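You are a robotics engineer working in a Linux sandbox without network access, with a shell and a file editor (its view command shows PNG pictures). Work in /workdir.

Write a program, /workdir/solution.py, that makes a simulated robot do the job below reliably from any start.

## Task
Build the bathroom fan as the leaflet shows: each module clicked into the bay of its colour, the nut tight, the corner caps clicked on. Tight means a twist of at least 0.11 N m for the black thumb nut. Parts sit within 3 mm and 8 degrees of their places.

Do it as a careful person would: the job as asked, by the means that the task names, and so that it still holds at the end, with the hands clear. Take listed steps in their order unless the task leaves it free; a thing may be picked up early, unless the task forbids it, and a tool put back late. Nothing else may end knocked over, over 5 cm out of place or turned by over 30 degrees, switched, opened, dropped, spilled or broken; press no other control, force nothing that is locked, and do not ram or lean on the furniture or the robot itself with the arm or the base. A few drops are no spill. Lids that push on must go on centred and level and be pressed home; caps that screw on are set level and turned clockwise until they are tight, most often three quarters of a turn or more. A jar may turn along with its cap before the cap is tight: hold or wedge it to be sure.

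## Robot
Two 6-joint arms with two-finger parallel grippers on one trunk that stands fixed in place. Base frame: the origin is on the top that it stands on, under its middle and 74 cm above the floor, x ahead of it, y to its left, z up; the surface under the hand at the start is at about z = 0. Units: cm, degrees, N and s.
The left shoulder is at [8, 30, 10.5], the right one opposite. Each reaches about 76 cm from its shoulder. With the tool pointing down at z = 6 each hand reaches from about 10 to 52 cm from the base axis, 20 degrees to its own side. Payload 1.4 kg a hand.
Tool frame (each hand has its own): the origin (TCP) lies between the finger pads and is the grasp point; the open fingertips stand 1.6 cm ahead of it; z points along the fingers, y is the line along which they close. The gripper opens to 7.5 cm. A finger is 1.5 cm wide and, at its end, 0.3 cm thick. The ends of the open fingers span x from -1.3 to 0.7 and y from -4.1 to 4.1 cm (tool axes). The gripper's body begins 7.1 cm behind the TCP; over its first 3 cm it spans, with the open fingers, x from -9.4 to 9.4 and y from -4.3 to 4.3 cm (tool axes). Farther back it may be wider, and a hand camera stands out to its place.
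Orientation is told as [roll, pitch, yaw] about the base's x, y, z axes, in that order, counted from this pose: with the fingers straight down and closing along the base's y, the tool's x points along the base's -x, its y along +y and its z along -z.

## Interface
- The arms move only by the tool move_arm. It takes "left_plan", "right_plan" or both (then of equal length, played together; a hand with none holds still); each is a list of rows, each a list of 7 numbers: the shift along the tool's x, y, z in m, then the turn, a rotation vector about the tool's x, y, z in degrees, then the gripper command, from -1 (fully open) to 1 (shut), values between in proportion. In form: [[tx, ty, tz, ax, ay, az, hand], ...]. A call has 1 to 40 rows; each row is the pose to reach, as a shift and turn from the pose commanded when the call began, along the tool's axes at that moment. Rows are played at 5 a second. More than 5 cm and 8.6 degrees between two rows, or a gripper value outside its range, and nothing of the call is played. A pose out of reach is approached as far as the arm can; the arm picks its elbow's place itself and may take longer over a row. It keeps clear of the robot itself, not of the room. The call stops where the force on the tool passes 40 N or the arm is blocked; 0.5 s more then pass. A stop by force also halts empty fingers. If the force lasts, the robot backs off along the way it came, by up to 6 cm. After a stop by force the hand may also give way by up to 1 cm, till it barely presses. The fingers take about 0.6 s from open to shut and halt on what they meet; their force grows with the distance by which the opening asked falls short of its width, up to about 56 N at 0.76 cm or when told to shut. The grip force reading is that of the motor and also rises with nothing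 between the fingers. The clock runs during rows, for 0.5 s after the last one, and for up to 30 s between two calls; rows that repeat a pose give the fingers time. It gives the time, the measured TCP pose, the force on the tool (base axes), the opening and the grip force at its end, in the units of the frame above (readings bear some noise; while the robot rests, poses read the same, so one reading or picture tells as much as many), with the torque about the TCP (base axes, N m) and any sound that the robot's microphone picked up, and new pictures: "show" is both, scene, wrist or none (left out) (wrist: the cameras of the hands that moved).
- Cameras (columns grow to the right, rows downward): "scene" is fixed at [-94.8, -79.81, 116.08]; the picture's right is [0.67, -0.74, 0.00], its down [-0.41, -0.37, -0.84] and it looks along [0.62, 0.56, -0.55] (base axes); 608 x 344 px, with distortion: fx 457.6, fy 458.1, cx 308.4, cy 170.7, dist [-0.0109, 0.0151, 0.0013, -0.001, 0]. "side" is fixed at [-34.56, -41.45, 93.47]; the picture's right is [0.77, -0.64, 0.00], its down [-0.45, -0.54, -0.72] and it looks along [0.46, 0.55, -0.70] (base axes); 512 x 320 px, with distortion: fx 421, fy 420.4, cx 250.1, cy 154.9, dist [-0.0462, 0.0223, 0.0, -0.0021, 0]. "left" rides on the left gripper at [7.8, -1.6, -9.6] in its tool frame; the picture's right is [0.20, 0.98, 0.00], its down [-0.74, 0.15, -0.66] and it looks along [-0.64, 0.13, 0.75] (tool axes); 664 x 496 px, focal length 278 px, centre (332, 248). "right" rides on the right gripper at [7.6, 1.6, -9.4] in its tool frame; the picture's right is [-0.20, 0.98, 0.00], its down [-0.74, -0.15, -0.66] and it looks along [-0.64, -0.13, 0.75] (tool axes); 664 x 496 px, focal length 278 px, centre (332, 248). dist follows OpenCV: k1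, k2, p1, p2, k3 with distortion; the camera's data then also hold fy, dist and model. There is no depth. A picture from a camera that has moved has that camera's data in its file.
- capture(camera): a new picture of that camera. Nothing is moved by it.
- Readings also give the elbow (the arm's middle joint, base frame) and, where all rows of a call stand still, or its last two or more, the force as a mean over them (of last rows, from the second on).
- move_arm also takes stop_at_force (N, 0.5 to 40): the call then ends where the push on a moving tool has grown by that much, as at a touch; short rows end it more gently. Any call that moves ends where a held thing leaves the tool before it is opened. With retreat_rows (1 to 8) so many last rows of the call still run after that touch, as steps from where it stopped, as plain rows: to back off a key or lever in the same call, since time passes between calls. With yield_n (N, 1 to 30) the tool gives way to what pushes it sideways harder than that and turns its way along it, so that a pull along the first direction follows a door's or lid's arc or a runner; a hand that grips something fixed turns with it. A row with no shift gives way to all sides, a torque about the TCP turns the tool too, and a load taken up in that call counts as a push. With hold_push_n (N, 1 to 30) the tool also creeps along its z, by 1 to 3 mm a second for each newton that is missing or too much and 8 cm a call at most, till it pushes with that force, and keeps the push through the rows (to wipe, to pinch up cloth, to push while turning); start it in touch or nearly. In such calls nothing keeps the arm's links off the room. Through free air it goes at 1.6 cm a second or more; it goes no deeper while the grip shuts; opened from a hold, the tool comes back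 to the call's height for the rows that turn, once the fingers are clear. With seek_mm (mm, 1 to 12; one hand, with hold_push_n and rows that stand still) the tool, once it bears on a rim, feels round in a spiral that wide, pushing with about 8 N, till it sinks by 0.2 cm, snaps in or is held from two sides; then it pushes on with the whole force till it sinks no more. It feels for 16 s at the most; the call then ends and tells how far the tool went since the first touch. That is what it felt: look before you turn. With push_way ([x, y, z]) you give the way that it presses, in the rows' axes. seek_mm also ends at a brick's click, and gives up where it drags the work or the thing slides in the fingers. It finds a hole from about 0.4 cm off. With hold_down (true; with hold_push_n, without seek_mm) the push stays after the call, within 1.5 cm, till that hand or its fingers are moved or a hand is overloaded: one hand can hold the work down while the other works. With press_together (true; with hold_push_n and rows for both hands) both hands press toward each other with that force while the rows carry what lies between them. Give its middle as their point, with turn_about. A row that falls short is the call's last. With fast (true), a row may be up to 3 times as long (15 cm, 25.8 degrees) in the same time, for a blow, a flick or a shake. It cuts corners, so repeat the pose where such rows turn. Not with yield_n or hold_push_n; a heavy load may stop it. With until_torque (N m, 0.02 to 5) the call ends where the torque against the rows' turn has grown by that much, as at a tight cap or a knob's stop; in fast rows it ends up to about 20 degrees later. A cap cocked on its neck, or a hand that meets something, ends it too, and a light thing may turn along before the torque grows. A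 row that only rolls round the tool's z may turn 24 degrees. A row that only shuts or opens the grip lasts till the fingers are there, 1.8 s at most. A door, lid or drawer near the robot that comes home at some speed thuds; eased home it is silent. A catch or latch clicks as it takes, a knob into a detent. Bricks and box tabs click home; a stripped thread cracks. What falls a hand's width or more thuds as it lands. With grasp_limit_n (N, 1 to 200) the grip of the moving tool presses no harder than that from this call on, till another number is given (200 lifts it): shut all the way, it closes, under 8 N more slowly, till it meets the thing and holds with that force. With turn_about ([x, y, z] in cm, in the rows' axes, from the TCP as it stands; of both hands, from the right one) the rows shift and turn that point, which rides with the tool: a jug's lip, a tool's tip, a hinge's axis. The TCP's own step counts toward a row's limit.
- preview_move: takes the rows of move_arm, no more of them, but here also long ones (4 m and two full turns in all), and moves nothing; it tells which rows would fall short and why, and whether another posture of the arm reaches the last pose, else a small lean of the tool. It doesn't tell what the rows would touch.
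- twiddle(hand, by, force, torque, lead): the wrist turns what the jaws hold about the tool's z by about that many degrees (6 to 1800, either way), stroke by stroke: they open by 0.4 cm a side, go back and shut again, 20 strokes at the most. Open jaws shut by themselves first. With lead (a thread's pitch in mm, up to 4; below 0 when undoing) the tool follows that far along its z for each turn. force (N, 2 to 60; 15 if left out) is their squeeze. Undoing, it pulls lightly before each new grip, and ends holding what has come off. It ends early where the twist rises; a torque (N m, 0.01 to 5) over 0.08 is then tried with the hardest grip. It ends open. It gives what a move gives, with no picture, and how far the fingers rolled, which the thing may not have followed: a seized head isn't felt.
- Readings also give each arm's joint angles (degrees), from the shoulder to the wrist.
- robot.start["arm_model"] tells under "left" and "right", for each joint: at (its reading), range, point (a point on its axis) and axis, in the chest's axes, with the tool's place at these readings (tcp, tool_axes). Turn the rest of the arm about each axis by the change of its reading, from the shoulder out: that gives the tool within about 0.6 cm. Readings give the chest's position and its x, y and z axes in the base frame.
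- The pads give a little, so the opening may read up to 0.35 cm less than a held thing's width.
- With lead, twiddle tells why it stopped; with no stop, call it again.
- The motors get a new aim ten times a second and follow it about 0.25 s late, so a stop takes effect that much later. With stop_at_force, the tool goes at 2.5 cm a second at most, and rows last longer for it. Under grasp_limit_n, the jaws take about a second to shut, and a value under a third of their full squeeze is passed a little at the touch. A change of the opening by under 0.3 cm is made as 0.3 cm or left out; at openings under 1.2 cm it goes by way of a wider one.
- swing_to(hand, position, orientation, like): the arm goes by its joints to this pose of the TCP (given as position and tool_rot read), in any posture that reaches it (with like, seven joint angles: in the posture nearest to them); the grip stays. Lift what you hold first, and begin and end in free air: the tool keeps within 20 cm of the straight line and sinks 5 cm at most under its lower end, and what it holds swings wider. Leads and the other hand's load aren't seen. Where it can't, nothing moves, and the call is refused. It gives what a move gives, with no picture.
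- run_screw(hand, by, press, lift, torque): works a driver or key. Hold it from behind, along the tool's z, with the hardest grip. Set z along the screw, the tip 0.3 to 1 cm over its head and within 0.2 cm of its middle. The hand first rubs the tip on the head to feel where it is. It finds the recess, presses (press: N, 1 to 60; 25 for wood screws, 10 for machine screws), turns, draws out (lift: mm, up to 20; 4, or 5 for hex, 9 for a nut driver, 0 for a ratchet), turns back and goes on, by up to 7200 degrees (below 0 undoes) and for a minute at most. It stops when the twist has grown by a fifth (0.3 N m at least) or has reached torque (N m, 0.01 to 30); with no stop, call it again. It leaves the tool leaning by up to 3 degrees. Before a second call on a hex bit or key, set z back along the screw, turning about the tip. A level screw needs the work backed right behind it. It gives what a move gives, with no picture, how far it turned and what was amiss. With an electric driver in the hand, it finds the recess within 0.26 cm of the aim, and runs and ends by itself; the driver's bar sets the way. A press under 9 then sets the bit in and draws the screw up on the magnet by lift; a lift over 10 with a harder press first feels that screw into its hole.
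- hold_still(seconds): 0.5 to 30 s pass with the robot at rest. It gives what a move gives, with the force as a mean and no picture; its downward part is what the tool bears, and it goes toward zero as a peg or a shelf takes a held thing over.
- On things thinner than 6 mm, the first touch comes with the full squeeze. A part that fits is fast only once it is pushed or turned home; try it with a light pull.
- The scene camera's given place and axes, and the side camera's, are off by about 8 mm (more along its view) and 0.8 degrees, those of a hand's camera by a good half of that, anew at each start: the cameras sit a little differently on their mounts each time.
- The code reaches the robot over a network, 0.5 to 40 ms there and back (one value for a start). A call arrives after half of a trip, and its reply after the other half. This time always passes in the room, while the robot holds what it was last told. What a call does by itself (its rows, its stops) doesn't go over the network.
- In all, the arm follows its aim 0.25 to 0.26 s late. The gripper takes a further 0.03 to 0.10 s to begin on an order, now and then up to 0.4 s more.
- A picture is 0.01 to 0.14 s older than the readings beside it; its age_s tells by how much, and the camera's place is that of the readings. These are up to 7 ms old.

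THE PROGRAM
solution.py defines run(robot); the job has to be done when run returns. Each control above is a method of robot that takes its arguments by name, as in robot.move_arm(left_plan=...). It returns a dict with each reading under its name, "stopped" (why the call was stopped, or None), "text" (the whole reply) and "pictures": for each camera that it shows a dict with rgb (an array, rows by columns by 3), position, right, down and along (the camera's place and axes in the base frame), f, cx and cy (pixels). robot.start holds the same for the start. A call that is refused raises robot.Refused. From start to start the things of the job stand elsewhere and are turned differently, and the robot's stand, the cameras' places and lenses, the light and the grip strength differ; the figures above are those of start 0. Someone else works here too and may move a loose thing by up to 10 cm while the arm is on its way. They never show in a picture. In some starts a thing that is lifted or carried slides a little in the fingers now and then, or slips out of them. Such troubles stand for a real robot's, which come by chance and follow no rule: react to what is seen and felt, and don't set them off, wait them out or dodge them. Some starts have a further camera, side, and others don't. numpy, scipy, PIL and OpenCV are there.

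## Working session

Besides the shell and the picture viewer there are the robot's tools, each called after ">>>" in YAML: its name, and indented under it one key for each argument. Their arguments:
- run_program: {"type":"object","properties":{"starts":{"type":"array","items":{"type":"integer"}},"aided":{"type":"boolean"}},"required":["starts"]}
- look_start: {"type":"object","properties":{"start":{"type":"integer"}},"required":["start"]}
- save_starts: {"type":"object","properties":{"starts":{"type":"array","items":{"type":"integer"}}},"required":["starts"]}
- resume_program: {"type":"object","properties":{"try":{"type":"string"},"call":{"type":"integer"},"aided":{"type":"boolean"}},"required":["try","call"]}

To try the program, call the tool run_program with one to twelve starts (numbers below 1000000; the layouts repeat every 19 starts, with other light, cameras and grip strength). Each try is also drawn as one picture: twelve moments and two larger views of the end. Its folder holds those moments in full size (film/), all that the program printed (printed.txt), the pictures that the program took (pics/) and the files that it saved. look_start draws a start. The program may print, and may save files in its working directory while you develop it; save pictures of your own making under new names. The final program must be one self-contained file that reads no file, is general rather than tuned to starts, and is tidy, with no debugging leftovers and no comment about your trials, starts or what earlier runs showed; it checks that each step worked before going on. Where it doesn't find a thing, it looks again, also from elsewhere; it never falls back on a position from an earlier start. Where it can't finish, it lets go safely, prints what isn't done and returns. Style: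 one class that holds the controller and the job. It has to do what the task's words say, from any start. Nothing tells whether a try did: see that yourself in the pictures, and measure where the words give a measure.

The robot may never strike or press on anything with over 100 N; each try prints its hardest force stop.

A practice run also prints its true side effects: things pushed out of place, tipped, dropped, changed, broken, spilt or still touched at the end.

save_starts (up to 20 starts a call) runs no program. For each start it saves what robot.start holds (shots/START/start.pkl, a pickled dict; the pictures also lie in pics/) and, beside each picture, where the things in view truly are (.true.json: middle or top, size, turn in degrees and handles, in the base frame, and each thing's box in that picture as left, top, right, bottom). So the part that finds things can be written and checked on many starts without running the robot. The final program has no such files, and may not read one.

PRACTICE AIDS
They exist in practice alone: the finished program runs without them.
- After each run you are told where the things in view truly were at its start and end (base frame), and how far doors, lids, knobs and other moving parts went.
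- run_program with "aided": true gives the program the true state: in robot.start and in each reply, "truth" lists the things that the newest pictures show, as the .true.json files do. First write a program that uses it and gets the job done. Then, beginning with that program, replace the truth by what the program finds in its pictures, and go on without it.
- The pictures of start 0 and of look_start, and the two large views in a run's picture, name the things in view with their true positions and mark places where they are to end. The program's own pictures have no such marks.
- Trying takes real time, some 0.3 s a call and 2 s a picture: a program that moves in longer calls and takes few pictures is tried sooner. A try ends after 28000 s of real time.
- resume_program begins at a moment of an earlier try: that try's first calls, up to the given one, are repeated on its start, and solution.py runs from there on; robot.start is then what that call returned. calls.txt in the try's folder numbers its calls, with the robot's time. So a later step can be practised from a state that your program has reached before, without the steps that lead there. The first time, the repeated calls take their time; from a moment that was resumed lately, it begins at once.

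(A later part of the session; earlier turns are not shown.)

```bash
cd /workdir; cat src/c_see.py
```

```text
    # ------------------------------------------------------------------ fitting shapes to pictures

    def view_of(self, arm, reply):
        """A hand camera's picture with the readings that go with it."""
        picture = reply["pictures"][arm.name]
        rgb = np.asarray(picture["rgb"], np.float32)
        return self.placed(Record(arm=arm, posture=arm.posture, width=arm.width, load=arm.load, f=picture["f"],
                                  centre=np.array([picture["cx"], picture["cy"]]) - 0.5, rgb=rgb, image=self.vivid(rgb)))

    @staticmethod
    def vivid(rgb):
        """The picture with its shadows lifted and its colours made stronger, so that faint edges show."""
        lifted = 255 * (rgb / 255) ** 0.7
        return 2 * lifted - lifted.mean(2, keepdims=True)

    def placed(self, view):
        view.tool = self.tool(view.arm, view.posture)
        view.camera = view.tool @ self.true_mount(view.arm)
        return view

    def fixed_view(self, picture):
        """A picture of a fixed camera, freed of its distortion."""
        centre = np.array([picture["cx"], picture["cy"]]) - 0.5
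        lens = np.array([[picture["f"], 0, centre[0]], [0, picture.get("fy", picture["f"]), centre[1]], [0, 0, 1]])
        rgb = cv2.undistort(np.asarray(picture["rgb"], np.float32), lens, np.array(picture.get("dist", [0.0] * 5)))
        return Record(arm=None, camera=self.stated_camera(picture), f=picture["f"], centre=centre, rgb=rgb)

    @staticmethod
    def pixels(view, points):
        inside = (points - view.camera[:3, 3]) @ view.camera[:3, :3]
        return view.f * inside[..., :2] / np.maximum(inside[..., 2:], 0.01) + view.centre

    @staticmethod
    def sample(image, pixels):
        flat = pixels.reshape(-1, 2).astype(np.float32)
        rows = np.resize(flat, (-(-len(flat) // 1000), 1000, 2))
        values = cv2.remap(image, rows, None, cv2.INTER_LINEAR, borderMode=cv2.BORDER_REPLICATE)
        return values.reshape((-1,) + image.shape[2:])[:len(flat)].reshape(pixels.shape[:-1] + image.shape[2:])

    @staticmethod
    def in_frame(view, pixels, margin=3):
        return ((pixels > margin) & (pixels < np.array(view.rgb.shape[1::-1]) - 1 - margin)).all(-1)

    @staticmethod
    def drum_edges(eye, radius, top, rims, sign=0):
        """The edges of an upright cylinder; its far rim, near rim and foot, if given, have radii of their own."""
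        facing, across = np.arctan2(eye[1], eye[0]), np.arccos(min(radius / np.hypot(*eye[:2]), 0.9))
        edges = [arc([0, 0, top], rims[0], 24, sign, facing + np.pi, np.pi - across),
                 arc([0, 0, top], rims[1], 12, 0, facing, across)]
        edges += [arc([0, 0, 0], foot, 14, sign, facing, 0.9 * across) for foot in rims[2:]]
        for side in (1, -1) if across > 0.7 else ():
            x, y = radius * np.cos(facing + side * across), radius * np.sin(facing + side * across)
            edges.append(line([x, y, top - 1.3], [x, y, top], 4, side * sign))
        return edges

    @staticmethod
    def box_edges(eye, centre, half, top, sign=0, chamfer=0.0):
        """The outline of a box; the sign doesn't hold for its top, which may shine."""
        edges = []
        upper, lower = list(sides(centre, half, top)), list(sides(centre, half - chamfer, 0))
        facing = [(eye - start) @ outward > 0 for start, _, outward in upper]
        for k in range(4):
            start, end, _ = lower[k] if facing[k] else upper[k]
            edges.append(line(start, end, int(4 * np.linalg.norm(end - start)) + 2, sign * facing[k]))
            if facing[k] != facing[k - 1]:
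                edges.append(line(lower[k][0], upper[k][0], 4, sign if facing[k - 1] else -sign, 0.25))
        return edges

    @staticmethod
    def past_drum(eye, points, radius, top):
        """Which points beside an upright cylinder the eye sees past it."""
        way = points + (eye - points) * np.linspace(0, 1, 12)[:, None, None] * (top - points[:, 2:]) / (eye[2] - points[:, 2:])
        return (np.hypot(way[..., 0], way[..., 1]) > radius).all(0)

    def motor_edges(self, eye):
        facing, across = np.arctan2(eye[1], eye[0]), np.arccos(min(2.06 / np.hypot(*eye[:2]), 0.9))
        edges = self.drum_edges(eye, 2.08, 3.55, (1.99, 2.02, 2.06))
        edges += [arc([0, 0, z], 2.07, 16, 0, facing, 0.85 * across) for z in COPPER_BAND]
        for side in (1, -1):
            lug = np.vstack(self.box_edges(eye, np.array([side * LUG.middle, 0]), LUG.half, LUG.top, 1))
            edges.append(lug[self.past_drum(eye, lug[:, :3], 2.0, 3.6)])
        return edges

    def housing_edges(self, eye):
        edges = [line(start, end, 26, -1, 0.2) for start, end, _ in sides(0, 8, PLATE)]
        fitted = [part.kind for part in self.parts if part.fitted]
        for name, centre in BAYS.items():
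            half = np.array(KINDS[name].half)
            for (start, end, outward), (outer_start, outer_end, _) in zip(sides(centre, half + 0.035, BAY_WALL),
                                                                          sides(centre, half + 0.224, BAY_WALL)):
                towards = (eye - start) @ outward
                if towards < -0.5:
                    edges.append(line(outer_start, outer_end, 5, -1))
                if name not in fitted and towards > 0.5:
                    edges.append(line(start, end, 8, 1, 0.2))
                elif name not in fitted:
                    edges.append(line(start - [0, 0, 0.47], end - [0, 0, 0.47], 4, 1, 0.35))
        facing = np.arctan2(eye[1], eye[0])
        edges.append(arc([0, 0, PLATE], 4.6, 30, 1, facing, 1.4))
        if "motor" not in fitted:
            deep = np.vstack([arc([0, 0, 1.13], 4.6, 24, 1, facing + np.pi, 1.2)]
                             + [arc([0, 0, CUP_RIM], radius, 16, sign, middle, 1.25)
                                for radius, sign in ((2.44, -1), (2.11, 1)) for middle in (np.pi / 2, -np.pi / 2)])
            at_rim = eye + (deep[:, :3] - eye) * (eye[2] - PLATE) / (eye[2] - deep[:, 2:3])
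            edges.append(deep[np.hypot(at_rim[:, 0], at_rim[:, 1]) < 4.45])
        return edges

    @staticmethod
    def grille_edges(eye):
        edges = [line(start, end, 20, -1, 0.1) for start, end, outward in sides(0, 8, GRILLE_FACE)
                 if (eye - start) @ outward < 0]
        edges += [line(start, end, 10, 0, 0.1) for start, end, outward in sides(0, 8, GRILLE_FACE)
                  if (eye - start) @ outward >= 0]
        for half, sign in ((5.15, 1), (4.65, -1), (4.2, 1), (3.75, -1), (3.3, 1), (2.85, -1)):
            for start, end, outward in sides(0, half, GRILLE_FACE):
                if sign * (eye - start) @ outward > 0:
                    middle = (start + end) / 2
                    edges += [line(start, middle, 5, sign, 0.2), line(middle, end, 5, sign, 0.2)]
        return edges

    def edges(self, kind, eye):
        """Samples on the edges that a thing shows to an eye placed so in the thing's own frame."""
        if kind == "housing":
            return np.vstack(self.housing_edges(eye))
        if kind == "grille":
            return np.vstack(self.grille_edges(eye))
        if kind == "motor":
            return np.vstack(self.motor_edges(eye))
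        if kind == "impeller":
            near = np.arctan2(eye[1], eye[0])
            return np.vstack(self.drum_edges(eye, 1.62, 2.4, (1.6, 1.6))
                             + [arc([0, 0, 2.4], 0.465, 7, 1, near, 1.4), arc([0, 0, 2.4], 0.37, 7, 1, near + np.pi, 1.4)])
        if kind == "nut":
            return np.vstack(self.drum_edges(eye, 1.1, 1.4, (1.07, 1.065, 1.01), 1))
        if kind == "cap":
            return np.vstack(self.drum_edges(eye, 0.775, 1.4, (0.758, 0.773, 0.73)))
        return np.vstack(self.box_edges(eye, 0, np.array(KINDS[kind].half) - 0.025, KINDS[kind].top, int(kind == "black"), 0.03))

    def turned_to_lugs(self, view, pose):
        """The motor's pose, turned so that its lugs lie where the view is darkest."""
        yaws = np.arange(0, 360, 2.0)
        face = np.stack(grid([2.2, 2.4], [-0.1, 0.1], [0.3, 0.7, 1.1]), 1)
        points = carried(turn("z", yaws), face).reshape(-1, 3)
        seen = self.past_drum(np.linalg.solve(pose, view.camera[:, 3])[:3], points, 2.1, 3.6)
        points = carried(pose, points)
        seen &= self.unhidden(view.camera[:3, 3], points, [hull_planes(carried(view.tool, corners))
                                                           for corners in self.hand_solids(view.width)])
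        shade = np.log(self.sample(view.rgb, self.pixels(view, points)).max(1) + 8)
        darkness = np.where(seen, np.median(shade[seen]) - shade - 0.3, 0).reshape(2, len(yaws) // 2, -1).sum((0, 2))
        return pose @ turn("z", yaws[np.argmax(darkness)])

    @staticmethod
    def hand_solids(width):
        """The hand as convex bodies in the tool's frame."""
        (tip, knee, shoulder), back = FINGER_FRONT, FINGER_BACK
        pieces = [[tip, knee, back[0], back[1], back[0] + [0, 0.2, 0], back[1] + [0, 0.5, 0]],
                  [knee, shoulder, back[1], back[3], back[1] + [0, 0.5, 0], back[3] + [0, 2.2, 0],
                   [0.7, 2.5, -7.0], [-5.5, 2.5, -7.0]]]
        solids = [np.stack(grid([-7.8, 0.9], [-4.9, 4.9], [-11.0, -6.1]), 1)]
        for piece, side in itertools.product(pieces, (1, -1)):
            corners = np.vstack([piece, np.multiply(piece, [1, 0, 1])])
            solids.append((corners + [0, width / 2, 0]) * [1, side, 1])
        return solids

    def screens(self, view, subject):
        """The planes of the convex bodies that may hide a thing in a view."""
        solids = [carried(view.tool, corners) for corners in self.hand_solids(view.width)]
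        for thing in self.parts + [self.housing]:
            held = view.load is not None and view.load.part is thing
            pose = view.tool @ view.load.pose if held else thing.pose
            if pose is None or thing is subject or (view.load is not None and view.load.part is subject):
                continue
            if thing is self.housing and subject.fitted:
                continue
            if thing.fitted or held or thing is self.housing or thing.kind in ("motor", "grille"):
                solids += [carried(pose, block_corners(block)) for block in BLOCKS[thing.kind]]
        return [hull_planes(corners) for corners in solids]

    @staticmethod
    def unhidden(eye, points, screens, margin=0.06):
        """Which points the eye sees past all the bodies."""
        seen, rays = np.ones(len(points), bool), points - eye
        for planes in screens:
            rate = rays @ planes[:, :3].T
            when = (margin - planes[:, :3] @ eye - planes[:, 3]) / np.where(np.abs(rate) < 1e-9, 1e-9, rate)
            enters = np.where(rate < 0, when, -np.inf).max(1)
            leaves = np.where(rate >= 0, when, np.inf).min(1)
            seen &= ~((enters < leaves) & (enters < 1) & (leaves > 0))
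        return seen

    def visible_edges(self, view, thing, pose, screens):
        """The edge samples that the view shows, and their share of all."""
        edges = self.edges(thing.kind, np.linalg.solve(pose, view.camera[:, 3])[:3])
        if view.load is not None and view.load.part is thing:
            edges = np.vstack([edges, view.load.lettering])
        points = carried(pose, edges[:, :3])
        seen = self.in_frame(view, self.pixels(view, points)) & self.unhidden(view.camera[:3, 3], points, screens)
        return edges[seen], seen.mean()

    def projected(self, view, edges, pose):
        """The samples' places in the picture and their normals there."""
        pixels = self.pixels(view, carried(pose, edges[:, :3]))
        along = self.pixels(view, carried(pose, edges[:, :3] + 0.01 * edges[:, 3:6])) - pixels
        along /= np.linalg.norm(along, axis=-1, keepdims=True) + 1e-12
        return pixels, along[..., ::-1] * [-1, 1]

    @staticmethod
    def pixel_slopes(view, edges, pose, normals):
        """How far each sample moves along its normal for a twist of the pose."""
        points = carried(pose, edges[:, :3])
        inside = (points - view.camera[:3, 3]) @ view.camera[:3, :3]
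        slope = np.c_[normals, -(normals * inside[:, :2]).sum(1) / inside[:, 2]] * view.f / inside[:, 2:]
        slope = slope @ view.camera[:3, :3].T
        return np.c_[slope, np.radians(np.cross(points - pose[:3, 3], slope))]

    @staticmethod
    def edge_maps(image, slack):
        """The strength of edges within so many pixels: rising in 16 directions, then either way in 8."""
        smooth = cv2.GaussianBlur(image, (0, 0), 0.9)
        dx, dy = (cv2.Sobel(smooth, -1, k, 1 - k, ksize=1) for k in (1, 0))
        slopes = [dx * float(np.cos(angle)) + dy * float(np.sin(angle)) for angle in np.arange(8) * np.pi / 8]
        sizes = np.sqrt([cv2.transform(slope * slope, np.ones((1, 3))) for slope in slopes])
        strength = np.maximum(sizes - np.roll(sizes, 4, 0), 0)
        strength /= strength + 20
        rising = np.array([cv2.transform(slope, np.ones((1, 3))) >= 0 for slope in slopes])
        disc = cv2.getStructuringElement(cv2.MORPH_ELLIPSE, (2 * slack + 1,) * 2)
        return np.array([cv2.blur(cv2.dilate(layer, disc), (slack | 1, slack | 1))
                         for layer in (*(strength * rising), *(strength * ~rising), *strength)])

    def best_match(self, view, edges, poses, slack):
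        """The one of many poses at which the edges lie best on the picture's."""
        pixels, normals = self.projected(view, edges, poses)
        pixels = np.clip(pixels.round().astype(int), 0, np.array(view.rgb.shape[1::-1]) - 1)
        low, high = np.maximum(pixels.min((0, 1)) - 4, 0), pixels.max((0, 1)) + 5
        maps = self.edge_maps(view.image[low[1]:high[1], low[0]:high[0]], slack)
        way = np.round(np.arctan2(normals[..., 1], normals[..., 0]) * 8 / np.pi).astype(int) + 8 * (edges[:, 6] < 0)
        layer = np.where(edges[:, 6] == 0, 16 + way % 8, way % 16)
        return poses[np.argmax(maps[layer, pixels[..., 1] - low[1], pixels[..., 0] - low[0]].mean(1))]

    def search(self, view, edges, pose, doubt):
        """Looks for the edges, from coarse to fine, in all directions in which the pose is in doubt."""
        edges = edges[::1 + len(edges) // 120]
        slopes, root = self.pixel_slopes(view, edges, pose, self.projected(view, edges, pose)[1]), np.linalg.cholesky(doubt)
        _, sizes, axes = np.linalg.svd(slopes @ root / len(edges) ** 0.5, full_matrices=False)
        reach = 2.8 * sizes
        while reach.max() > 1.6:
            step = next(step for step in 1.2 ** np.arange(1, 40) if np.prod(2 * (reach / step).round() + 1) < 6000)
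            counts = (reach / step).round()
            offsets = np.stack(grid(*[np.arange(-count, count + 1) for count in counts]), 1) * step / (sizes + 1e-9)
            twists = offsets[np.linalg.norm(offsets, axis=1) < 4.2] @ axes @ root.T
            poses = shift(*(pose[:3, 3] + twists[:, :3]).T)
            poses[:, :3, :3] = Rotation.from_rotvec(twists[:, 3:], degrees=True).as_matrix() @ pose[:3, :3]
            pose, reach = self.best_match(view, edges, poses, int(0.75 * step)), np.minimum(reach, 1.1 * step)
        return pose

    def edge_offsets(self, view, pixels, normals, signs, reach):
        """How far along its normal each sample finds an edge, and that edge's contrast."""
        steps = np.arange(-reach - 1.25, reach + 1.3, 0.5)
        spots = pixels[:, None] + normals[:, None] * steps[:, None]
        along = (normals[:, ::-1] * [1, -1])[:, None]
        profile = sum(self.sample(view.image, spots + k * along) for k in (-1, -0.33, 0.33, 1)) / 4
        change, steps = profile[:, 3:] - profile[:, :-3], (steps[3:] + steps[:-3]) / 2
        contrast = np.linalg.norm(change, axis=2) * (change.sum(2) * signs[:, None] >= 0)
        before, here, after = contrast[:, :-2], contrast[:, 1:-1], contrast[:, 2:]
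        peaks = here * (here >= before) * (here > after)
        pick = np.arange(len(pixels)), np.argmax(peaks * np.exp(-0.5 * (steps[1:-1] / reach) ** 2), 1)
        bend = np.minimum(before[pick] - 2 * here[pick] + after[pick], -1e-6)
        return steps[1:-1][pick[1]] + 0.25 * np.clip((before[pick] - after[pick]) / bend, -2, 2), peaks[pick]

    def refine(self, view, edges, pose, expected, doubt, reaches, swell=0.025):
        """Fits a pose to the picture's edges.

        "doubt" is the covariance of its twist from the expected one; the outline may look larger or smaller by "swell".
        """
        prior, radial = block_diag(np.linalg.inv(doubt), 1), edges[:, :3] - edges[:, :3].mean(0)
        radial *= swell / np.linalg.norm(radial, axis=1).mean()
        for reach in reaches:
            pixels, normals = self.projected(view, edges, pose)
            offsets, contrast = self.edge_offsets(view, pixels, normals, edges[:, 6], reach)
            jacobian, step = self.pixel_slopes(view, edges, pose, normals), np.zeros(7)
            jacobian = np.c_[jacobian, (jacobian[:, :3] @ pose[:3, :3] * radial).sum(1)]
            for scale in (reach, reach / 2, reach / 3):
                weight = np.clip((contrast - 5) / 25, 0, 1) / (1 + ((offsets - jacobian @ step) / scale) ** 2) ** 2
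                known = 4 * (jacobian.T * weight) @ jacobian + prior
                step = np.linalg.solve(known, 4 * jacobian.T @ (weight * offsets) + prior[:, :6] @ twist_between(pose, expected))
            pose = twisted(pose, step[:6])
        agree = (np.abs(offsets - jacobian @ step) < 0.8) & (contrast > 9)
        return Record(pose=pose, information=np.linalg.inv(np.linalg.inv(known)[:6, :6]) - prior[:6, :6],
                      quality=agree.mean(), count=agree.sum(), view=view)

    def match(self, view, thing, expected, doubt):
        """The best fit of a thing's shape near its expected pose; None if too little of it is in view."""
        screens, pose = self.screens(view, thing), expected
        for reaches in (None, (3, 2), (1.5, 1.5)):
            edges, share = self.visible_edges(view, thing, pose, screens)
            if len(edges) < 14:
                return None
            if reaches is None:
                pose = self.search(view, edges, pose, doubt)
            else:
                fit = self.refine(view, edges, pose, expected, doubt, reaches)
                pose, fit.share = fit.pose, share
        return fit

    # ------------------------------------------------------------------ calibration

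    def sensitivity(self, view, point):
        """How a point seen in a view moves with the unknowns of its arm, and its doubt from the joints' play."""
        joints = self.jacobian(view.arm, view.posture, point)
        slide, axes = np.eye(6, 3), view.tool[:3, :3]
        full = np.zeros((6, len(self.estimate)))
        full[:, view.arm.unknowns] = np.hstack([
            slide, hinge_twists(np.eye(3)[:2], view.arm.base[:3, 3], point), joints,
            joints[:, 1:4] * self.levers(view.posture), slide @ axes, hinge_twists(axes.T, view.camera[:3, 3], point)])
        return full, (joints * JOINT_PLAY ** 2) @ joints.T + np.diag([0.02] * 3 + [0.05] * 3) ** 2

    def doubt_about(self, view, thing, pose):
        """The covariance of the twist by which a view shows a standing thing off its true pose."""
        slope, play = self.sensitivity(view, pose[:3, 3])
        if thing is self.housing:
            slope[[0, 1, 5], [0, 1, 2]] = -1
        return slope @ self.covariance @ slope.T + play

    def calibrate(self, fit=None, thing=None):
        """Adds a sighting, and fits the housing's place and the arms' errors to all sightings."""
        if fit is not None:
            noise = np.linalg.inv(fit.information + np.diag([1e-2] * 3 + [1e-3] * 3))
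            self.sightings.append(Record(view=Record(arm=fit.view.arm, posture=fit.view.posture), thing=thing,
                                         relative=np.linalg.solve(fit.view.camera, fit.pose), noise=noise))
        prior = np.diag(np.r_[[1e-3] * 3, ARM_DOUBT ** -2, ARM_DOUBT ** -2])
        for _ in range(3 if len(self.sightings) < 8 else 1):
            information, pull = prior.copy(), -prior @ np.r_[0, 0, 0, self.estimate[3:]]
            for arm in self.arms:
                mount = slice(arm.unknowns.stop - 6, arm.unknowns.stop)
                for found, weight in arm.fingers:
                    information[mount, mount] += weight / len(arm.fingers) ** 0.5
                    pull[mount] += weight @ (found - self.estimate[mount]) / len(arm.fingers) ** 0.5
                at_home = self.placed(Record(arm=arm, posture=arm.home))
                slope = self.sensitivity(at_home, at_home.tool[:3, 3])[0][:3]
                slope[:, mount] = 0
                information += slope.T @ slope / HOME_DOUBT ** 2
                pull += slope.T @ (self.chain(arm.base, arm.home)[-1] - at_home.tool)[:3, 3] / HOME_DOUBT ** 2
            for sighting in self.sightings:
                pose = self.placed(sighting.view).camera @ sighting.relative
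                slope, play = self.sensitivity(sighting.view, pose[:3, 3])
                if sighting.thing is self.housing:
                    slope[[0, 1, 5], [0, 1, 2]] = -1
                    error, rows = twist_between(pose, self.housing.pose), list(range(6))
                else:
                    error = twist_between(pose, shift(z=-pose[2, 3]) @ upright(pose))
                    rows = [2, 3, 4] if sighting.thing.kind == "grille" else [2]
                weight = np.linalg.inv((sighting.noise + play)[np.ix_(rows, rows)])
                if sighting is not self.sightings[-1]:
                    weight /= 1 + error[rows] @ weight @ error[rows] / (4 * len(rows))
                information += slope[rows].T @ weight @ slope[rows]
                pull += slope[rows].T @ weight @ error[rows]
            self.covariance = np.linalg.inv(information)
            self.estimate = self.estimate + self.covariance @ pull
            if self.housing.pose is not None:
                self.housing.pose = shift(*self.estimate[:2]) @ turn("z", self.estimate[2])
        for part in self.parts:
            if part.fitted:
                part.pose = self.housing.pose @ part.seat

    def measure_fingers(self, view):
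        """Finds how the camera sits on the hand from the outline of the wide open fingers."""
        if len(view.arm.fingers) > 2:
            return
        edges = []
        for side in (1, -1):
            front, back = ((points + [0, FULL_OPENING / 2, 0]) * [1, side, 1] for points in (FINGER_FRONT, FINGER_BACK))
            edges += [line(front[0], front[1], 14, -side, 0.1), line(front[1], front[2], 14, -side, 0.1),
                      line(back[0], front[0] - [0, 0.25 * side, 0], 4, -side, 0.25), line(back[1], back[0], 8, -side)]
        edges = np.vstack(edges)
        arm = view.arm
        in_tool = Record(**{**vars(view), "camera": arm.mount})
        at_camera, doubt = shift(*arm.mount[:3, 3]), np.diag(ARM_DOUBT[14:] ** 2)
        edges[:, :3] -= arm.mount[:3, 3]
        fit = self.refine(in_tool, edges, self.search(in_tool, edges, at_camera, 2 * doubt), at_camera, doubt, (3, 2, 1.5), 0)
        if fit.quality > 0.6:
            weight = np.linalg.inv(np.linalg.inv(fit.information + 1e-3 * np.eye(6)) + np.diag([.03] * 3 + [.3] * 3) ** 2)
            arm.fingers.append((-twist_between(at_camera, fit.pose), weight))
            self.calibrate()
            self.placed(view)

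    def sight_housing(self, view):
        """Looks for the housing in a view, learns from it, and tells whether it is seen."""
        if any(sighting.thing is self.housing for sighting in self.sightings):
            guesses = [(self.housing.pose, 2 * self.doubt_about(view, self.housing, self.housing.pose))]
        else:
            guesses = [(pose, np.diag([0.8, 0.8, 1.5, 2.5, 2.5, 3.0]) ** 2) for score, pose in self.spot_bays(view) if score > 1.3]
        for pose, doubt in guesses:
            fit = self.match(view, self.housing, pose, doubt)
            if fit and fit.quality > 0.65 and fit.count > (60 if self.sightings else 130):
                if not self.sightings:
                    self.housing.pose = shift(*fit.pose[:2, 3]) @ turn("z", heading(fit.pose))
                    self.estimate[:3] = *fit.pose[:2, 3], heading(fit.pose)
                self.calibrate(fit, self.housing)
                return True
        return False
```

```bash
cd /workdir; sed -n 44,122p src/b_arm.py; cat src/d_chart.py
```

```text
        a = np.moveaxis(angles, -1, 0)
        frames = [base @ turn("z", a[0])]
        for step in (shift(x=2.0) @ turn("y", a[1]), shift(z=UPPER_ARM) @ turn("y", a[2]),
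                     shift(FOREARM[0], 0, FOREARM[1]) @ turn("y", a[3] - 180),
                     shift(z=-WRIST) @ turn("x", a[4]), turn("z", a[5]), FINGERS_DOWN @ shift(*TOOL)):
            frames.append(frames[-1] @ step)
        return frames

    @staticmethod
    def joints_for(pose):
        """The joint angles for tool poses told from the arm's base; NaN beyond its reach."""
        wrist = pose[..., :3, 3] - pose[..., :3, :3] @ TOOL
        bearing = np.degrees(np.arctan2(wrist[..., 1], wrist[..., 0]))
        rest = turn("z", -bearing) @ pose @ FINGERS_DOWN
        pitch = np.arctan2(rest[..., 0, 2], rest[..., 2, 2])
        out = np.hypot(wrist[..., 0], wrist[..., 1]) - 2.0 + WRIST * np.sin(pitch)
        up = wrist[..., 2] + WRIST * np.cos(pitch)
        forearm = np.hypot(*FOREARM)
        cosine = (out ** 2 + up ** 2 - UPPER_ARM ** 2 - forearm ** 2) / (2 * UPPER_ARM * forearm)
        bend = np.arccos(np.where(np.abs(cosine) < 1, cosine, np.nan))
        shoulder = np.arctan2(out, up) - np.arctan2(forearm * np.sin(bend), UPPER_ARM + forearm * cosine)
        elbow = bend + np.arctan2(-FOREARM[0], FOREARM[1])
        others = [shoulder, elbow, pitch + np.pi - shoulder - elbow, np.arcsin(np.clip(-rest[..., 1, 2], -1, 1)),
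                  np.arctan2(rest[..., 1, 0], rest[..., 1, 1])]
        return np.stack([bearing, *np.degrees(others)], -1)

    @staticmethod
    def levers(posture):
        """How far the weight hangs out from shoulder, elbow and wrist, counted from a middling posture."""
        shoulder, elbow, wrist = np.moveaxis(np.radians(np.cumsum(posture[..., 1:4], -1)), -1, 0)
        hand, forearm = np.sin(wrist), np.sin(elbow - 0.24) - 1
        return np.stack([np.sin(shoulder) + 0.7 * forearm + 0.2 * hand, forearm + 0.3 * hand, hand], -1)

    def true_base(self, arm):
        return twisted(arm.base, np.r_[self.estimate[arm.unknowns][:5], 0])

    def joint_errors(self, arm, posture):
        known = self.estimate[arm.unknowns]
        errors = np.zeros_like(posture) + known[5:11]
        errors[..., 1:4] += known[11:14] * self.levers(posture)
        return errors

    def frames(self, arm, posture):
        """Where the joints and the tool truly are at these readings."""
        return self.chain(self.true_base(arm), posture + self.joint_errors(arm, posture))

    def tool(self, arm, posture=None):
        return self.frames(arm, arm.posture if posture is None else posture)[-1]

    def true_mount(self, arm):
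        return twisted(arm.mount, self.estimate[arm.unknowns][14:])

    def posture_for(self, arm, pose):
        angles = self.joints_for(np.linalg.inv(self.true_base(arm)) @ pose)
        return angles - self.joint_errors(arm, angles - self.joint_errors(arm, angles))

    @staticmethod
    def leeway(arm, posture):
        """The least angle by which a joint stays off its end."""
        spare = np.minimum(posture - arm.limits[:, 0], arm.limits[:, 1] - posture).min(-1)
        return np.nan_to_num(spare, nan=-90.0)

    def jacobian(self, arm, posture, point):
        frames = self.frames(arm, posture)[:6]
        axes = [frame[:3, k] for frame, k in zip(frames, (2, 1, 1, 1, 0, 2))]
        return hinge_twists(axes, np.array([frame[:3, 3] for frame in frames]), point)

    def bearing(self, arm, point):
        return np.degrees(np.arctan2(point[1] - arm.base[1, 3], point[0] - arm.base[0, 3]))

    def other(self, arm):
        return self.arms[self.arms[0] is arm]

    # ------------------------------------------------------------------ moving

    def play(self, arm, postures, look=False):
        """Sends the arm through the postures, one a row, and gives the last reply."""
        postures = np.vstack([self.in_rows(arm, leg, 4.8) for leg in zip([arm.command, *postures], postures)])
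        while len(postures):
    # ------------------------------------------------------------------ charting the table

    def overhead(self, view, layers, height, step=1):
        """A picture, or layers made from it, as it falls on the map at that height; zero outside of it."""
        size = step * CELL
        to_world = np.array([[0, size, MAP_CORNER[0]], [size, 0, MAP_CORNER[1]], [0, 0, height], [0, 0, 1]])
        lens = np.array([[view.f, 0, view.centre[0]], [0, view.f, view.centre[1]], [0, 0, 1]])
        mapping = lens @ np.linalg.inv(view.camera)[:3] @ to_world
        rows, columns = np.indices([count // step for count in MAP_SHAPE], np.float32)
        x, y, depth = np.float32(mapping[:, 0, None, None] * columns + mapping[:, 1, None, None] * rows
                                 + mapping[:, 2, None, None])
        x[depth < 1] = -1e4
        return cv2.remap(layers, x / np.maximum(depth, 1), y / np.maximum(depth, 1), cv2.INTER_LINEAR)

    def on_chart(self, layer, points):
        return self.sample(np.float32(layer), (points[..., :2] - MAP_CORNER)[..., ::-1])

    def past_hand(self, view):
        """Which pixels of a view don't show the hand or its load."""
        clear = np.ones(view.rgb.shape[:2], np.uint8)
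        solids = self.hand_solids(view.width) if view.arm else []
        if view.arm and view.load:
            solids += [carried(view.load.pose, block_corners(block)) for block in BLOCKS[view.load.part.kind]]
        for corners in solids:
            outline = np.clip(self.pixels(view, carried(view.tool, corners)), -1e4, 1e4).astype(np.int32)
            cv2.fillConvexPoly(clear, cv2.convexHull(outline), 0)
        return cv2.erode(clear, disc(5)) > 0

    def find_table(self, view):
        """Notes in a view which pixels show bare table: smooth patches of its tint, not of the wall's paler one."""
        view.tints = cv2.transform(np.log(cv2.GaussianBlur(view.rgb, (0, 0), 1.0) + 6), TINTS)
        view.clear = self.past_hand(view)
        slopes = np.dstack([cv2.Sobel(view.tints, -1, k, 1 - k, scale=1 / 8) * np.float32([1, 2, 3]) for k in (0, 1)])
        rows, columns = np.indices(view.clear.shape)
        rays = np.dstack([columns - view.centre[0], rows - view.centre[1], 0 * rows + view.f]) @ view.camera[:3, :3].T
        rays /= np.linalg.norm(rays, axis=2, keepdims=True)
        ground = view.camera[:3, 3] - rays * view.camera[2, 3] / np.minimum(rays[..., 2:], -0.35)
        smooth = view.clear & (np.linalg.norm(slopes, axis=2) < 0.045) & (rays[..., 2] < -0.35)
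        known = self.on_chart(self.table, ground) > 0.9 if view.arm else np.linalg.norm(ground - [16, 0, 0], axis=2) < 24
        known &= smooth & (np.abs(view.tints[..., 1] - 0.19) < 0.11)
        tint = np.median(view.tints[known], 0) if known.sum() > 500 else None
        if view.arm:
            if known.sum() > 15000 or view.arm.table_tint is None:
                view.arm.table_tint = tint
            tint = view.arm.table_tint
        view.table, view.table_tint = np.zeros(smooth.shape, np.float32), tint
        if tint is not None:
            bright, green, warm = np.moveaxis(view.tints - tint, 2, 0)
            alike = (smooth & (bright > -1.3) & (green + 0.25 * np.maximum(bright, 0) > -0.06) & (green < 0.2)
                     & (view.tints[..., 1] > 0.04) & (np.abs(warm) < 0.04 + np.maximum(green, 0)))
            _, patches = cv2.connectedComponents(cv2.morphologyEx(np.uint8(alike), cv2.MORPH_OPEN, disc(2)), connectivity=4)
            sizes, overlaps, greens, pallors = (np.bincount(patches.ravel(), layer.ravel())
                                                for layer in (alike, known, view.tints[..., 1], -green - 0.17 * bright))
            joined = (overlaps > np.clip(0.25 * sizes, 60, 2500)) & ((pallors < 0.025 * sizes) | (overlaps == overlaps[1:].max(initial=0)))
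            green_enough = (sizes > view.f) & (greens > max(tint[1] - 0.025, 0.12) * sizes) & (pallors < 0.015 * sizes)
            view.table = np.float32((joined | green_enough)[patches] & (patches > 0))

    def chart(self, view=None):
        """Adds a view, and works out how far it is from each place to what may stand above each level."""
        if view is not None:
            self.find_table(view)
            self.surveys.append(Record(**{**vars(view), "rgb": None, "image": None, "tints": None, "spent": True}))
        blocked = np.ones((len(LEVELS),) + CHART.shape[:2], np.uint8)
        for survey in self.surveys:
            blur = self.vagueness(self.placed(survey).arm) if survey.arm else 0.015 * survey.camera[2, 3] + 1
            for k, level in enumerate(LEVELS):
                if level < survey.camera[2, 3] - 4:
                    blocked[k:] &= 1 - cv2.erode(np.uint8(self.overhead(survey, survey.table, level, 4) > 0.7), disc(blur))
        self.table = blocked[0] == 0
        blocked &= self.block_distance(self.obstacles(), np.dstack([CHART, 0 * self.table])) > 1.5
        for arm in self.arms:
            blocked[2:] &= np.linalg.norm(CHART - arm.base[:2, 3], axis=2) > 15
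        self.margins = []
        for layer, least in zip(blocked, (0, 1.5, 3.5, 3.5)):
            layer = cv2.morphologyEx(layer, cv2.MORPH_OPEN, disc(least))
            outside, inside = (cv2.distanceTransform(mask, cv2.DIST_L2, 5) for mask in (1 - layer, layer))
            self.margins.append(np.where(layer, 0.5 - inside, outside - 0.5))

    def unexplored_distance(self, points):
        """How far points are from the unexplored parts, taken as sheer walls and as slopes like the leaflet's."""
        beside = [self.on_chart(margin, points) for margin in self.margins]
        height = points[..., 2]
        sheer = np.min([np.where((aside > 0) & (height > top), np.hypot(aside, height - top), np.maximum(aside, height - top))
                        for aside, top in zip(beside[1:], LEVELS[2:] + (np.inf,))], 0)
        return sheer, np.max([sheer, height - TALLEST, (height + 1.4 * beside[2]) / 1.72], 0)
```

```bash
cd /workdir; cat src/e_find.py
```

```text
    # ------------------------------------------------------------------ choosing views

    def lookouts(self, arm, count=24000):
        """A wide choice of postures to take pictures from."""
        low, high = [-140, 14, 7, -12, -25, -110], [140, 54, 36, 35, 25, 110]
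        bearing, out, up, tilt, lean, roll = np.random.default_rng(0).uniform(low, high, (count, 6)).T
        bends = np.tile(self.in_plane(arm, *(values[:count // 24] for values in (out, up, tilt))), (24, 1))
        postures = np.c_[bearing, bends, lean, roll]
        return postures[self.leeway(arm, postures) > 4]

    def in_free_view(self, arm, postures, points):
        """For each posture, which of the points the camera sees past the open hand, and from how far."""
        tool = self.tool(arm, postures)
        eye = (tool @ self.true_mount(arm))[:, None, :3, 3]
        rays = np.float32(points - eye) @ np.float32(tool[:, :3, :3])
        ahead, aside = (np.degrees(np.arctan2(sign * rays[..., k], rays[..., 2])) for k, sign in ((0, -1), (1, arm.side)))
        free = (ahead > 4) & (aside > -38) & (aside < 42) & ((ahead < 33) | (ahead < 50) & (np.abs(aside - 8) < 14))
        distance = np.linalg.norm(rays, axis=-1)
        return free & (eye[..., 2] - points[..., 2] > 0.55 * distance), distance

    def vagueness(self, arm):
        """How far the hand may be from where it is believed to be."""
        return 2.0 / (1 + sum(sighting.view.arm is arm for sighting in self.sightings))

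    def safest(self, arm, postures, daring=12):
        """Those of the postures, not looked from before, that keep clear of all, or else reach least into the unknown."""
        for survey in self.surveys:
            if survey.arm is arm and survey.spent:
                postures = postures[np.abs(postures - survey.posture).max(1) > 12]
        if not len(postures):
            return postures
        room = self.clearance(arm, postures, FULL_OPENING)
        wary = np.where(room.all > 2 + self.vagueness(arm), room.wary, -np.inf)
        return postures[wary > min(1.5, max(np.sort(wary)[-12:][0], -daring))]

    def view_from(self, arm, postures):
        """Takes a picture from the first of the postures that the arm can get to; None if there is none."""
        self.engage(arm)
        if arm.grip > -1:
            self.set_opening(arm, FULL_OPENING)
        for posture in postures[:8]:
            reply = self.travel(arm, posture, look=True)
            if reply is not None:
                return self.view_of(arm, reply)
        return None

    def facing(self, arm, point, nearest, farthest, daring=12):
        """Safe postures from which the camera sees a point from so far, past what stands on the table."""
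        free, distance = self.in_free_view(arm, arm.lookouts, point[None])
        postures = arm.lookouts[(free & (distance > nearest) & (distance < farthest))[:, 0]][:900]
        eyes = (self.tool(arm, postures) @ self.true_mount(arm))[:, None, :3, 3]
        lines = point + (eyes - point) * np.linspace(0.25, 0.9, 10)[:, None]
        trunk = np.array([(*arm.base[:2, 3], 0, 0, 0, 4.6, 30.0)])
        return self.safest(arm, postures[self.block_distance(np.vstack([self.obstacles(), trunk]), lines).min(1) > 1.5], daring)

    def arms_near(self, point):
        """The arms, the one that is handier for that point first."""
        return sorted(self.arms, key=lambda arm: max(np.linalg.norm(arm.base[:2, 3] - point[:2]), 42) - 6 * (arm is self.worker))

    def explore(self):
        """Takes the picture that shows most of what is still worth a look; None if nothing is."""
        from_table = cv2.distanceTransform(np.uint8(~self.table), cv2.DIST_L2, 3)
        worth = self.curiosity * np.where(self.table, 0.1, np.exp(-from_table / 8))
        if self.housing.pose is not None:
            worth *= np.exp(-np.linalg.norm(CHART - self.housing.pose[:2, 3], axis=2) / 40)
        points = np.dstack([CHART, 0 * worth])
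        worth = cv2.blur(worth * (self.block_distance(self.obstacles(), points) > 0), (3, 3))[1::3, 1::3]
        points, worth = points[1::3, 1::3][worth > 1e-3], worth[worth > 1e-3]
        options = []
        for arm in self.arms:
            postures = self.safest(arm, arm.lookouts[len(self.surveys) % 7::7])
            free, distance = self.in_free_view(arm, postures, points)
            gains = (free & (distance < 44)) @ worth * (1 if arm is self.worker else 0.25)
            gains /= 1 + np.abs(postures - arm.posture).max(1, initial=0) / 300
            options.append((gains.max(initial=0), arm, postures[np.argsort(-gains)]))
        for gain, arm, postures in sorted(options, key=lambda option: -option[0]):
            view = self.view_from(arm, postures) if gain > 0.03 else None
            if view:
                return view
        return None

    def take_in(self, view):
        """Charts what a view shows, and looks for the parts in it."""
        self.chart(view)
        free, distance = self.in_free_view(view.arm, view.posture[None], np.dstack([CHART, 0 * self.table]).reshape(-1, 3))
        near = (distance < 48).reshape(self.table.shape)
        self.curiosity[near & free.reshape(near.shape)] *= 0.3
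        self.curiosity[near & (self.overhead(view, view.table, 0, 4) > 0.7)] *= 0.2
        if self.sightings:
            self.notice(view)

    # ------------------------------------------------------------------ finding the housing

    def spot_bays(self, view, heights=(-3.0, 0.0, 3.0)):
        """The likeliest poses of the housing, judged by the colours of its bays."""
        found = []
        for height in heights:
            image = cv2.blur(self.overhead(view, view.rgb, PLATE + height, 2), (2, 2))
            colours = image / (cv2.dilate(image, np.ones((9, 9))) + 10)
            likeness = {name: np.maximum(1 - np.linalg.norm(colours - np.float32(colour), axis=2) / 0.5, 0)
                        * (0.3 if name == "black" else 1) * image.any(2) for name, colour in BAY_COLOURS.items()}
            for yaw in range(0, 360, 6):
                places = carried(turn("z", yaw), np.array([[*BAYS[name], 0] for name in likeness]))[:, :2]
                score = sum(np.roll(layer, -np.round(place / (2 * CELL)).astype(int), (0, 1))
                            for layer, place in zip(likeness.values(), places))
                best = np.array(np.unravel_index(np.argmax(score), score.shape))
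                found.append((score.max(), shift(*(MAP_CORNER + (best - 0.5) * 2 * CELL), height) @ turn("z", yaw)))
        return sorted(found, key=lambda entry: -entry[0])[:3]

    def find_housing(self, views):
        """Goes to look where these views suggest the housing, then all over, till a hand's camera has it."""
        hints = sorted((self.spot_bays(view, [0.0])[0] for view in views), key=lambda hint: -hint[0])
        places = [pose[:3, 3] + [0, 0, PLATE] for score, pose in hints[:2] if score > 0.9]
        for attempt in range(24):
            view = None
            if attempt < 2 * len(places):
                place = places[attempt // 2]
                arm = self.arms_near(place)[0]
                postures = self.facing(arm, place, 22, 36)
                view = self.view_from(arm, postures[np.argsort(np.abs(postures - arm.posture).max(1))])
            view = view or self.explore()
            if view is None:
                break
            self.measure_fingers(view)
            found = self.sight_housing(view)
            self.take_in(view)
            if found:
                return
        raise self.Stuck("the housing wasn't found")

    def learn_arm(self, arm, count=6):
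        """Views the housing, once for all, from the postures that tell the most about the arm's errors."""
        for _ in range(0 if arm.known else count):
            self.engage(arm)
            postures, worth = self.facing(arm, self.housing.pose[:3, 3] + [0, 0, PLATE + 1], 14, 34)[:200], []
            for posture in postures:
                view = self.placed(Record(arm=arm, posture=posture))
                noise = self.sensitivity(view, self.housing.pose[:3, 3])[1] + np.diag([0.03] * 3 + [0.15] * 3) ** 2
                doubt = self.doubt_about(view, self.housing, self.housing.pose)
                worth.append(np.linalg.slogdet(doubt + noise)[1] - np.linalg.slogdet(noise)[1]
                             - np.abs(posture - arm.posture).max() / 100)
            view = self.view_from(arm, postures[np.argsort(worth)[::-1]])
            if view is None:
                break
            self.measure_fingers(view)
            self.sight_housing(view)
            self.take_in(view)
        arm.known = True

    # ------------------------------------------------------------------ finding the parts

    def spot_parts(self, view, kinds):
        """Leads to loose parts: patches of a part's colours and size that have bare table around them."""
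        if view.table_tint is None:
            return []
        bright, green, warm = np.moveaxis(view.tints - view.table_tint, 2, 0)
        plain = (green < -0.05) & (np.abs(warm) < 0.12)
        colours = {"blue": (warm < -0.25) & (green < 0.1), "green": (green > 0.2) & (np.abs(warm) < 0.15), "orange": warm > 0.25,
                   "black": plain & (bright < -0.55), "grey": plain & (bright > -1.2), "white": plain & (bright > 0)}
        leads, eye, off_table = [], view.camera[:3, 3], view.clear & (view.table == 0)
        for kind in kinds:
            names, core, rim = LOOKS[kind]
            step, height = 1 + (core > 1.5), 0.55 * KINDS[kind].top
            alike = [colours[name] & off_table for name in names.split()]
            layers = self.overhead(view, np.float32(np.dstack([view.clear, np.any(alike, 0), alike[0], view.table])), height, step)
            inner, middle, outer = (cv2.filter2D(layers, -1, np.float32(disc(radius / CELL / step))) * (CELL * step) ** 2 / np.pi
                                    for radius in (core, rim, rim + 1))
            inner, ring = inner / np.maximum(inner[..., :1], 0.8 * core ** 2), (outer - middle) / np.maximum((outer - middle)[..., :1], 1.4 * rim)
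            score = inner[..., 1] * np.minimum(middle[..., 2] / 0.3, 1) - ring[..., 1] - np.maximum(0.6 - ring[..., 3], 0) * (core < 5)
            score = cv2.GaussianBlur(score, (0, 0), 0.3 * core / CELL / step)
            for cell in np.argwhere((score > 0.3) & (score == cv2.dilate(score, disc(rim / CELL / step)))):
                point = np.r_[MAP_CORNER + cell * CELL * step, height]
                sight_line = point + (eye - point) * np.linspace(0, 0.9, 40)[:, None]
                if np.linalg.norm(eye - point) < min(55, 2.6 * eye[2]) and self.block_distance(self.obstacles(), sight_line).min() > 0:
                    leads.append(Record(kind=kind, pose=shift(*point[:2]), score=score[tuple(cell)], visits=0, fitted=False))
        return sorted(leads, key=lambda lead: -lead.score)

    def sight_part(self, view, part, slack, yaws=(0,)):
        """Looks for a loose part within about so far of its pose, turned by these yaws; gives the fit or None."""
        slope, play = self.sensitivity(view, part.pose[:3, 3])
        doubt = np.diag(slope @ self.covariance @ slope.T + play)
        doubt = np.diag(np.r_[slack ** 2, slack ** 2, doubt[2:5], min(12 * slack, 12) ** 2])
        standing = shift(z=-part.pose[2, 3]) @ upright(part.pose)
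        fits = [fit for fit in (self.match(view, part, standing @ turn("z", yaw), doubt) for yaw in yaws) if fit]
        fit = max(fits, key=lambda fit: fit.quality, default=None)
        if fit and part.kind == "motor" and len(yaws) > 1:
            fit = self.match(view, part, self.turned_to_lugs(view, fit.pose), doubt * np.diag([0.1, 0.1, 1, 1, 1, 0.1]))
        return fit if fit and fit.quality > 0.6 else None

    def place_part(self, part, fit):
        relative = np.linalg.solve(fit.view.camera, fit.pose)
        self.calibrate(fit, part)
        part.pose = upright(self.placed(fit.view).camera @ relative)

    def missing(self, kind):
        return [part for part in self.parts if part.kind == kind and part.pose is None]

    def is_bare(self, view, pose):
        """Whether a view shows nothing but table around a place."""
        around = np.vstack([arc([0, 0, 0.7], radius, 10)[:, :3] for radius in (0.4, 0.8, 1 + self.vagueness(view.arm))])
        pixels = self.pixels(view, carried(pose, around))
        return self.in_frame(view, pixels).all() and self.sample(view.table, pixels).min() > 0.9

    def is_taken(self, pose):
        """Whether something known stands at a place."""
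        return self.block_distance(self.obstacles(), pose[None, :3, 3])[0] < 0.3

    @staticmethod
    def is_sure(lead, fit):
        """Whether a fit is near, whole and good enough to take a lead for the part."""
        large, distance = KINDS[lead.kind].top > 2, np.linalg.norm(fit.pose[:3, 3] - fit.view.camera[:3, 3])
        needed = 0.67 if lead.kind == "motor" else 0.75 if large or distance < 27 else 0.83
        return (distance < (42 if large else 36) and fit.quality > needed and (fit.share > 0.7 or fit.count > 100)
                and (lead.score > (0.35 if large else 0.55) or lead.visits > 0))

    def notice(self, view):
        """Forgets the parts whose places are bare, and follows up what looks like a missing one."""
        for part in self.parts:
            if part.pose is not None and not part.fitted and self.is_bare(view, part.pose):
                self.lose(part, part.pose)
        for lead in self.spot_parts(view, [kind for kind in KINDS if self.missing(kind)]):
            if not self.missing(lead.kind) or self.is_taken(lead.pose):
                continue
            fit = self.sight_part(view, lead, 0.9, np.arange(0, 360 / KINDS[lead.kind].folds, 90 if lead.kind == "motor" else 30))
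            if fit is None:
                continue
            lead.pose = shift(*fit.pose[:2, 3])
            twins = [old for old in self.leads if old.kind == lead.kind and np.linalg.norm(old.pose - lead.pose) < 2]
            lead.visits = max((old.visits for old in twins), default=0)
            if self.is_sure(lead, fit):
                self.place_part(self.missing(lead.kind)[0], fit)
            else:
                lead.score *= fit.quality
                self.leads = [old for old in self.leads if not any(old is twin for twin in twins)] + [lead]
        self.leads = [lead for lead in self.leads if not self.is_taken(lead.pose) and not self.is_bare(view, lead.pose)]

    def lose(self, part, last_pose):
        """Gives a part up as missing, and has the search begin around where it was."""
        part.pose = None
        self.curiosity += 0.2 + 30 * np.exp(-(np.linalg.norm(CHART - last_pose[:2, 3], axis=2) / 12) ** 2)

    def follow_lead(self, kinds, least, daring):
        """Takes a close picture of the best lead to one of these kinds that scores so much; None if there is none."""
        for lead in sorted(self.leads, key=lambda lead: -lead.score / 2 ** lead.visits):
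            if lead.kind in kinds and lead.score / 2 ** lead.visits > least:
                lead.visits += 1
                point = lead.pose[:3, 3] + [0, 0, 1]
                for arm in self.arms_near(point):
                    postures = self.facing(arm, point, *((22, 34) if lead.kind == "grille" else (14, 24)), daring)
                    view = self.view_from(arm, postures[np.argsort(np.abs(postures - arm.posture).max(1))])
                    if view:
                        return view
        return None

    def locate(self, parts, patience, daring=3):
        """Looks around, in at most so many pictures, till these parts are found; tells whether they are."""
        for count in range(patience):
            kinds = {part.kind for part in parts if part.pose is None}
            view = kinds and (self.follow_lead(kinds, 0.15 if count % 3 == 2 else 0.35, daring) or self.explore()
                              or self.follow_lead(kinds, 0.04, daring))
            if not view:
                break
            self.take_in(view)
        return all(part.pose is not None for part in parts)

    def insist_on(self, part):
        """Finds a part; if it isn't found at once, doubts all that was found before and searches the whole table anew."""
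        if self.locate([part], 30):
            return
        self.curiosity, self.leads = self.curiosity + 1, []
        for survey in self.surveys:
            survey.spent = False
        for other in self.parts:
            if other.pose is not None and not other.fitted and other.kind not in ("motor", "impeller", "grille"):
                self.lose(other, other.pose)
        if not self.locate([part], 50, daring=10):
            raise self.Stuck(f"the {part.kind} part wasn't found")
```

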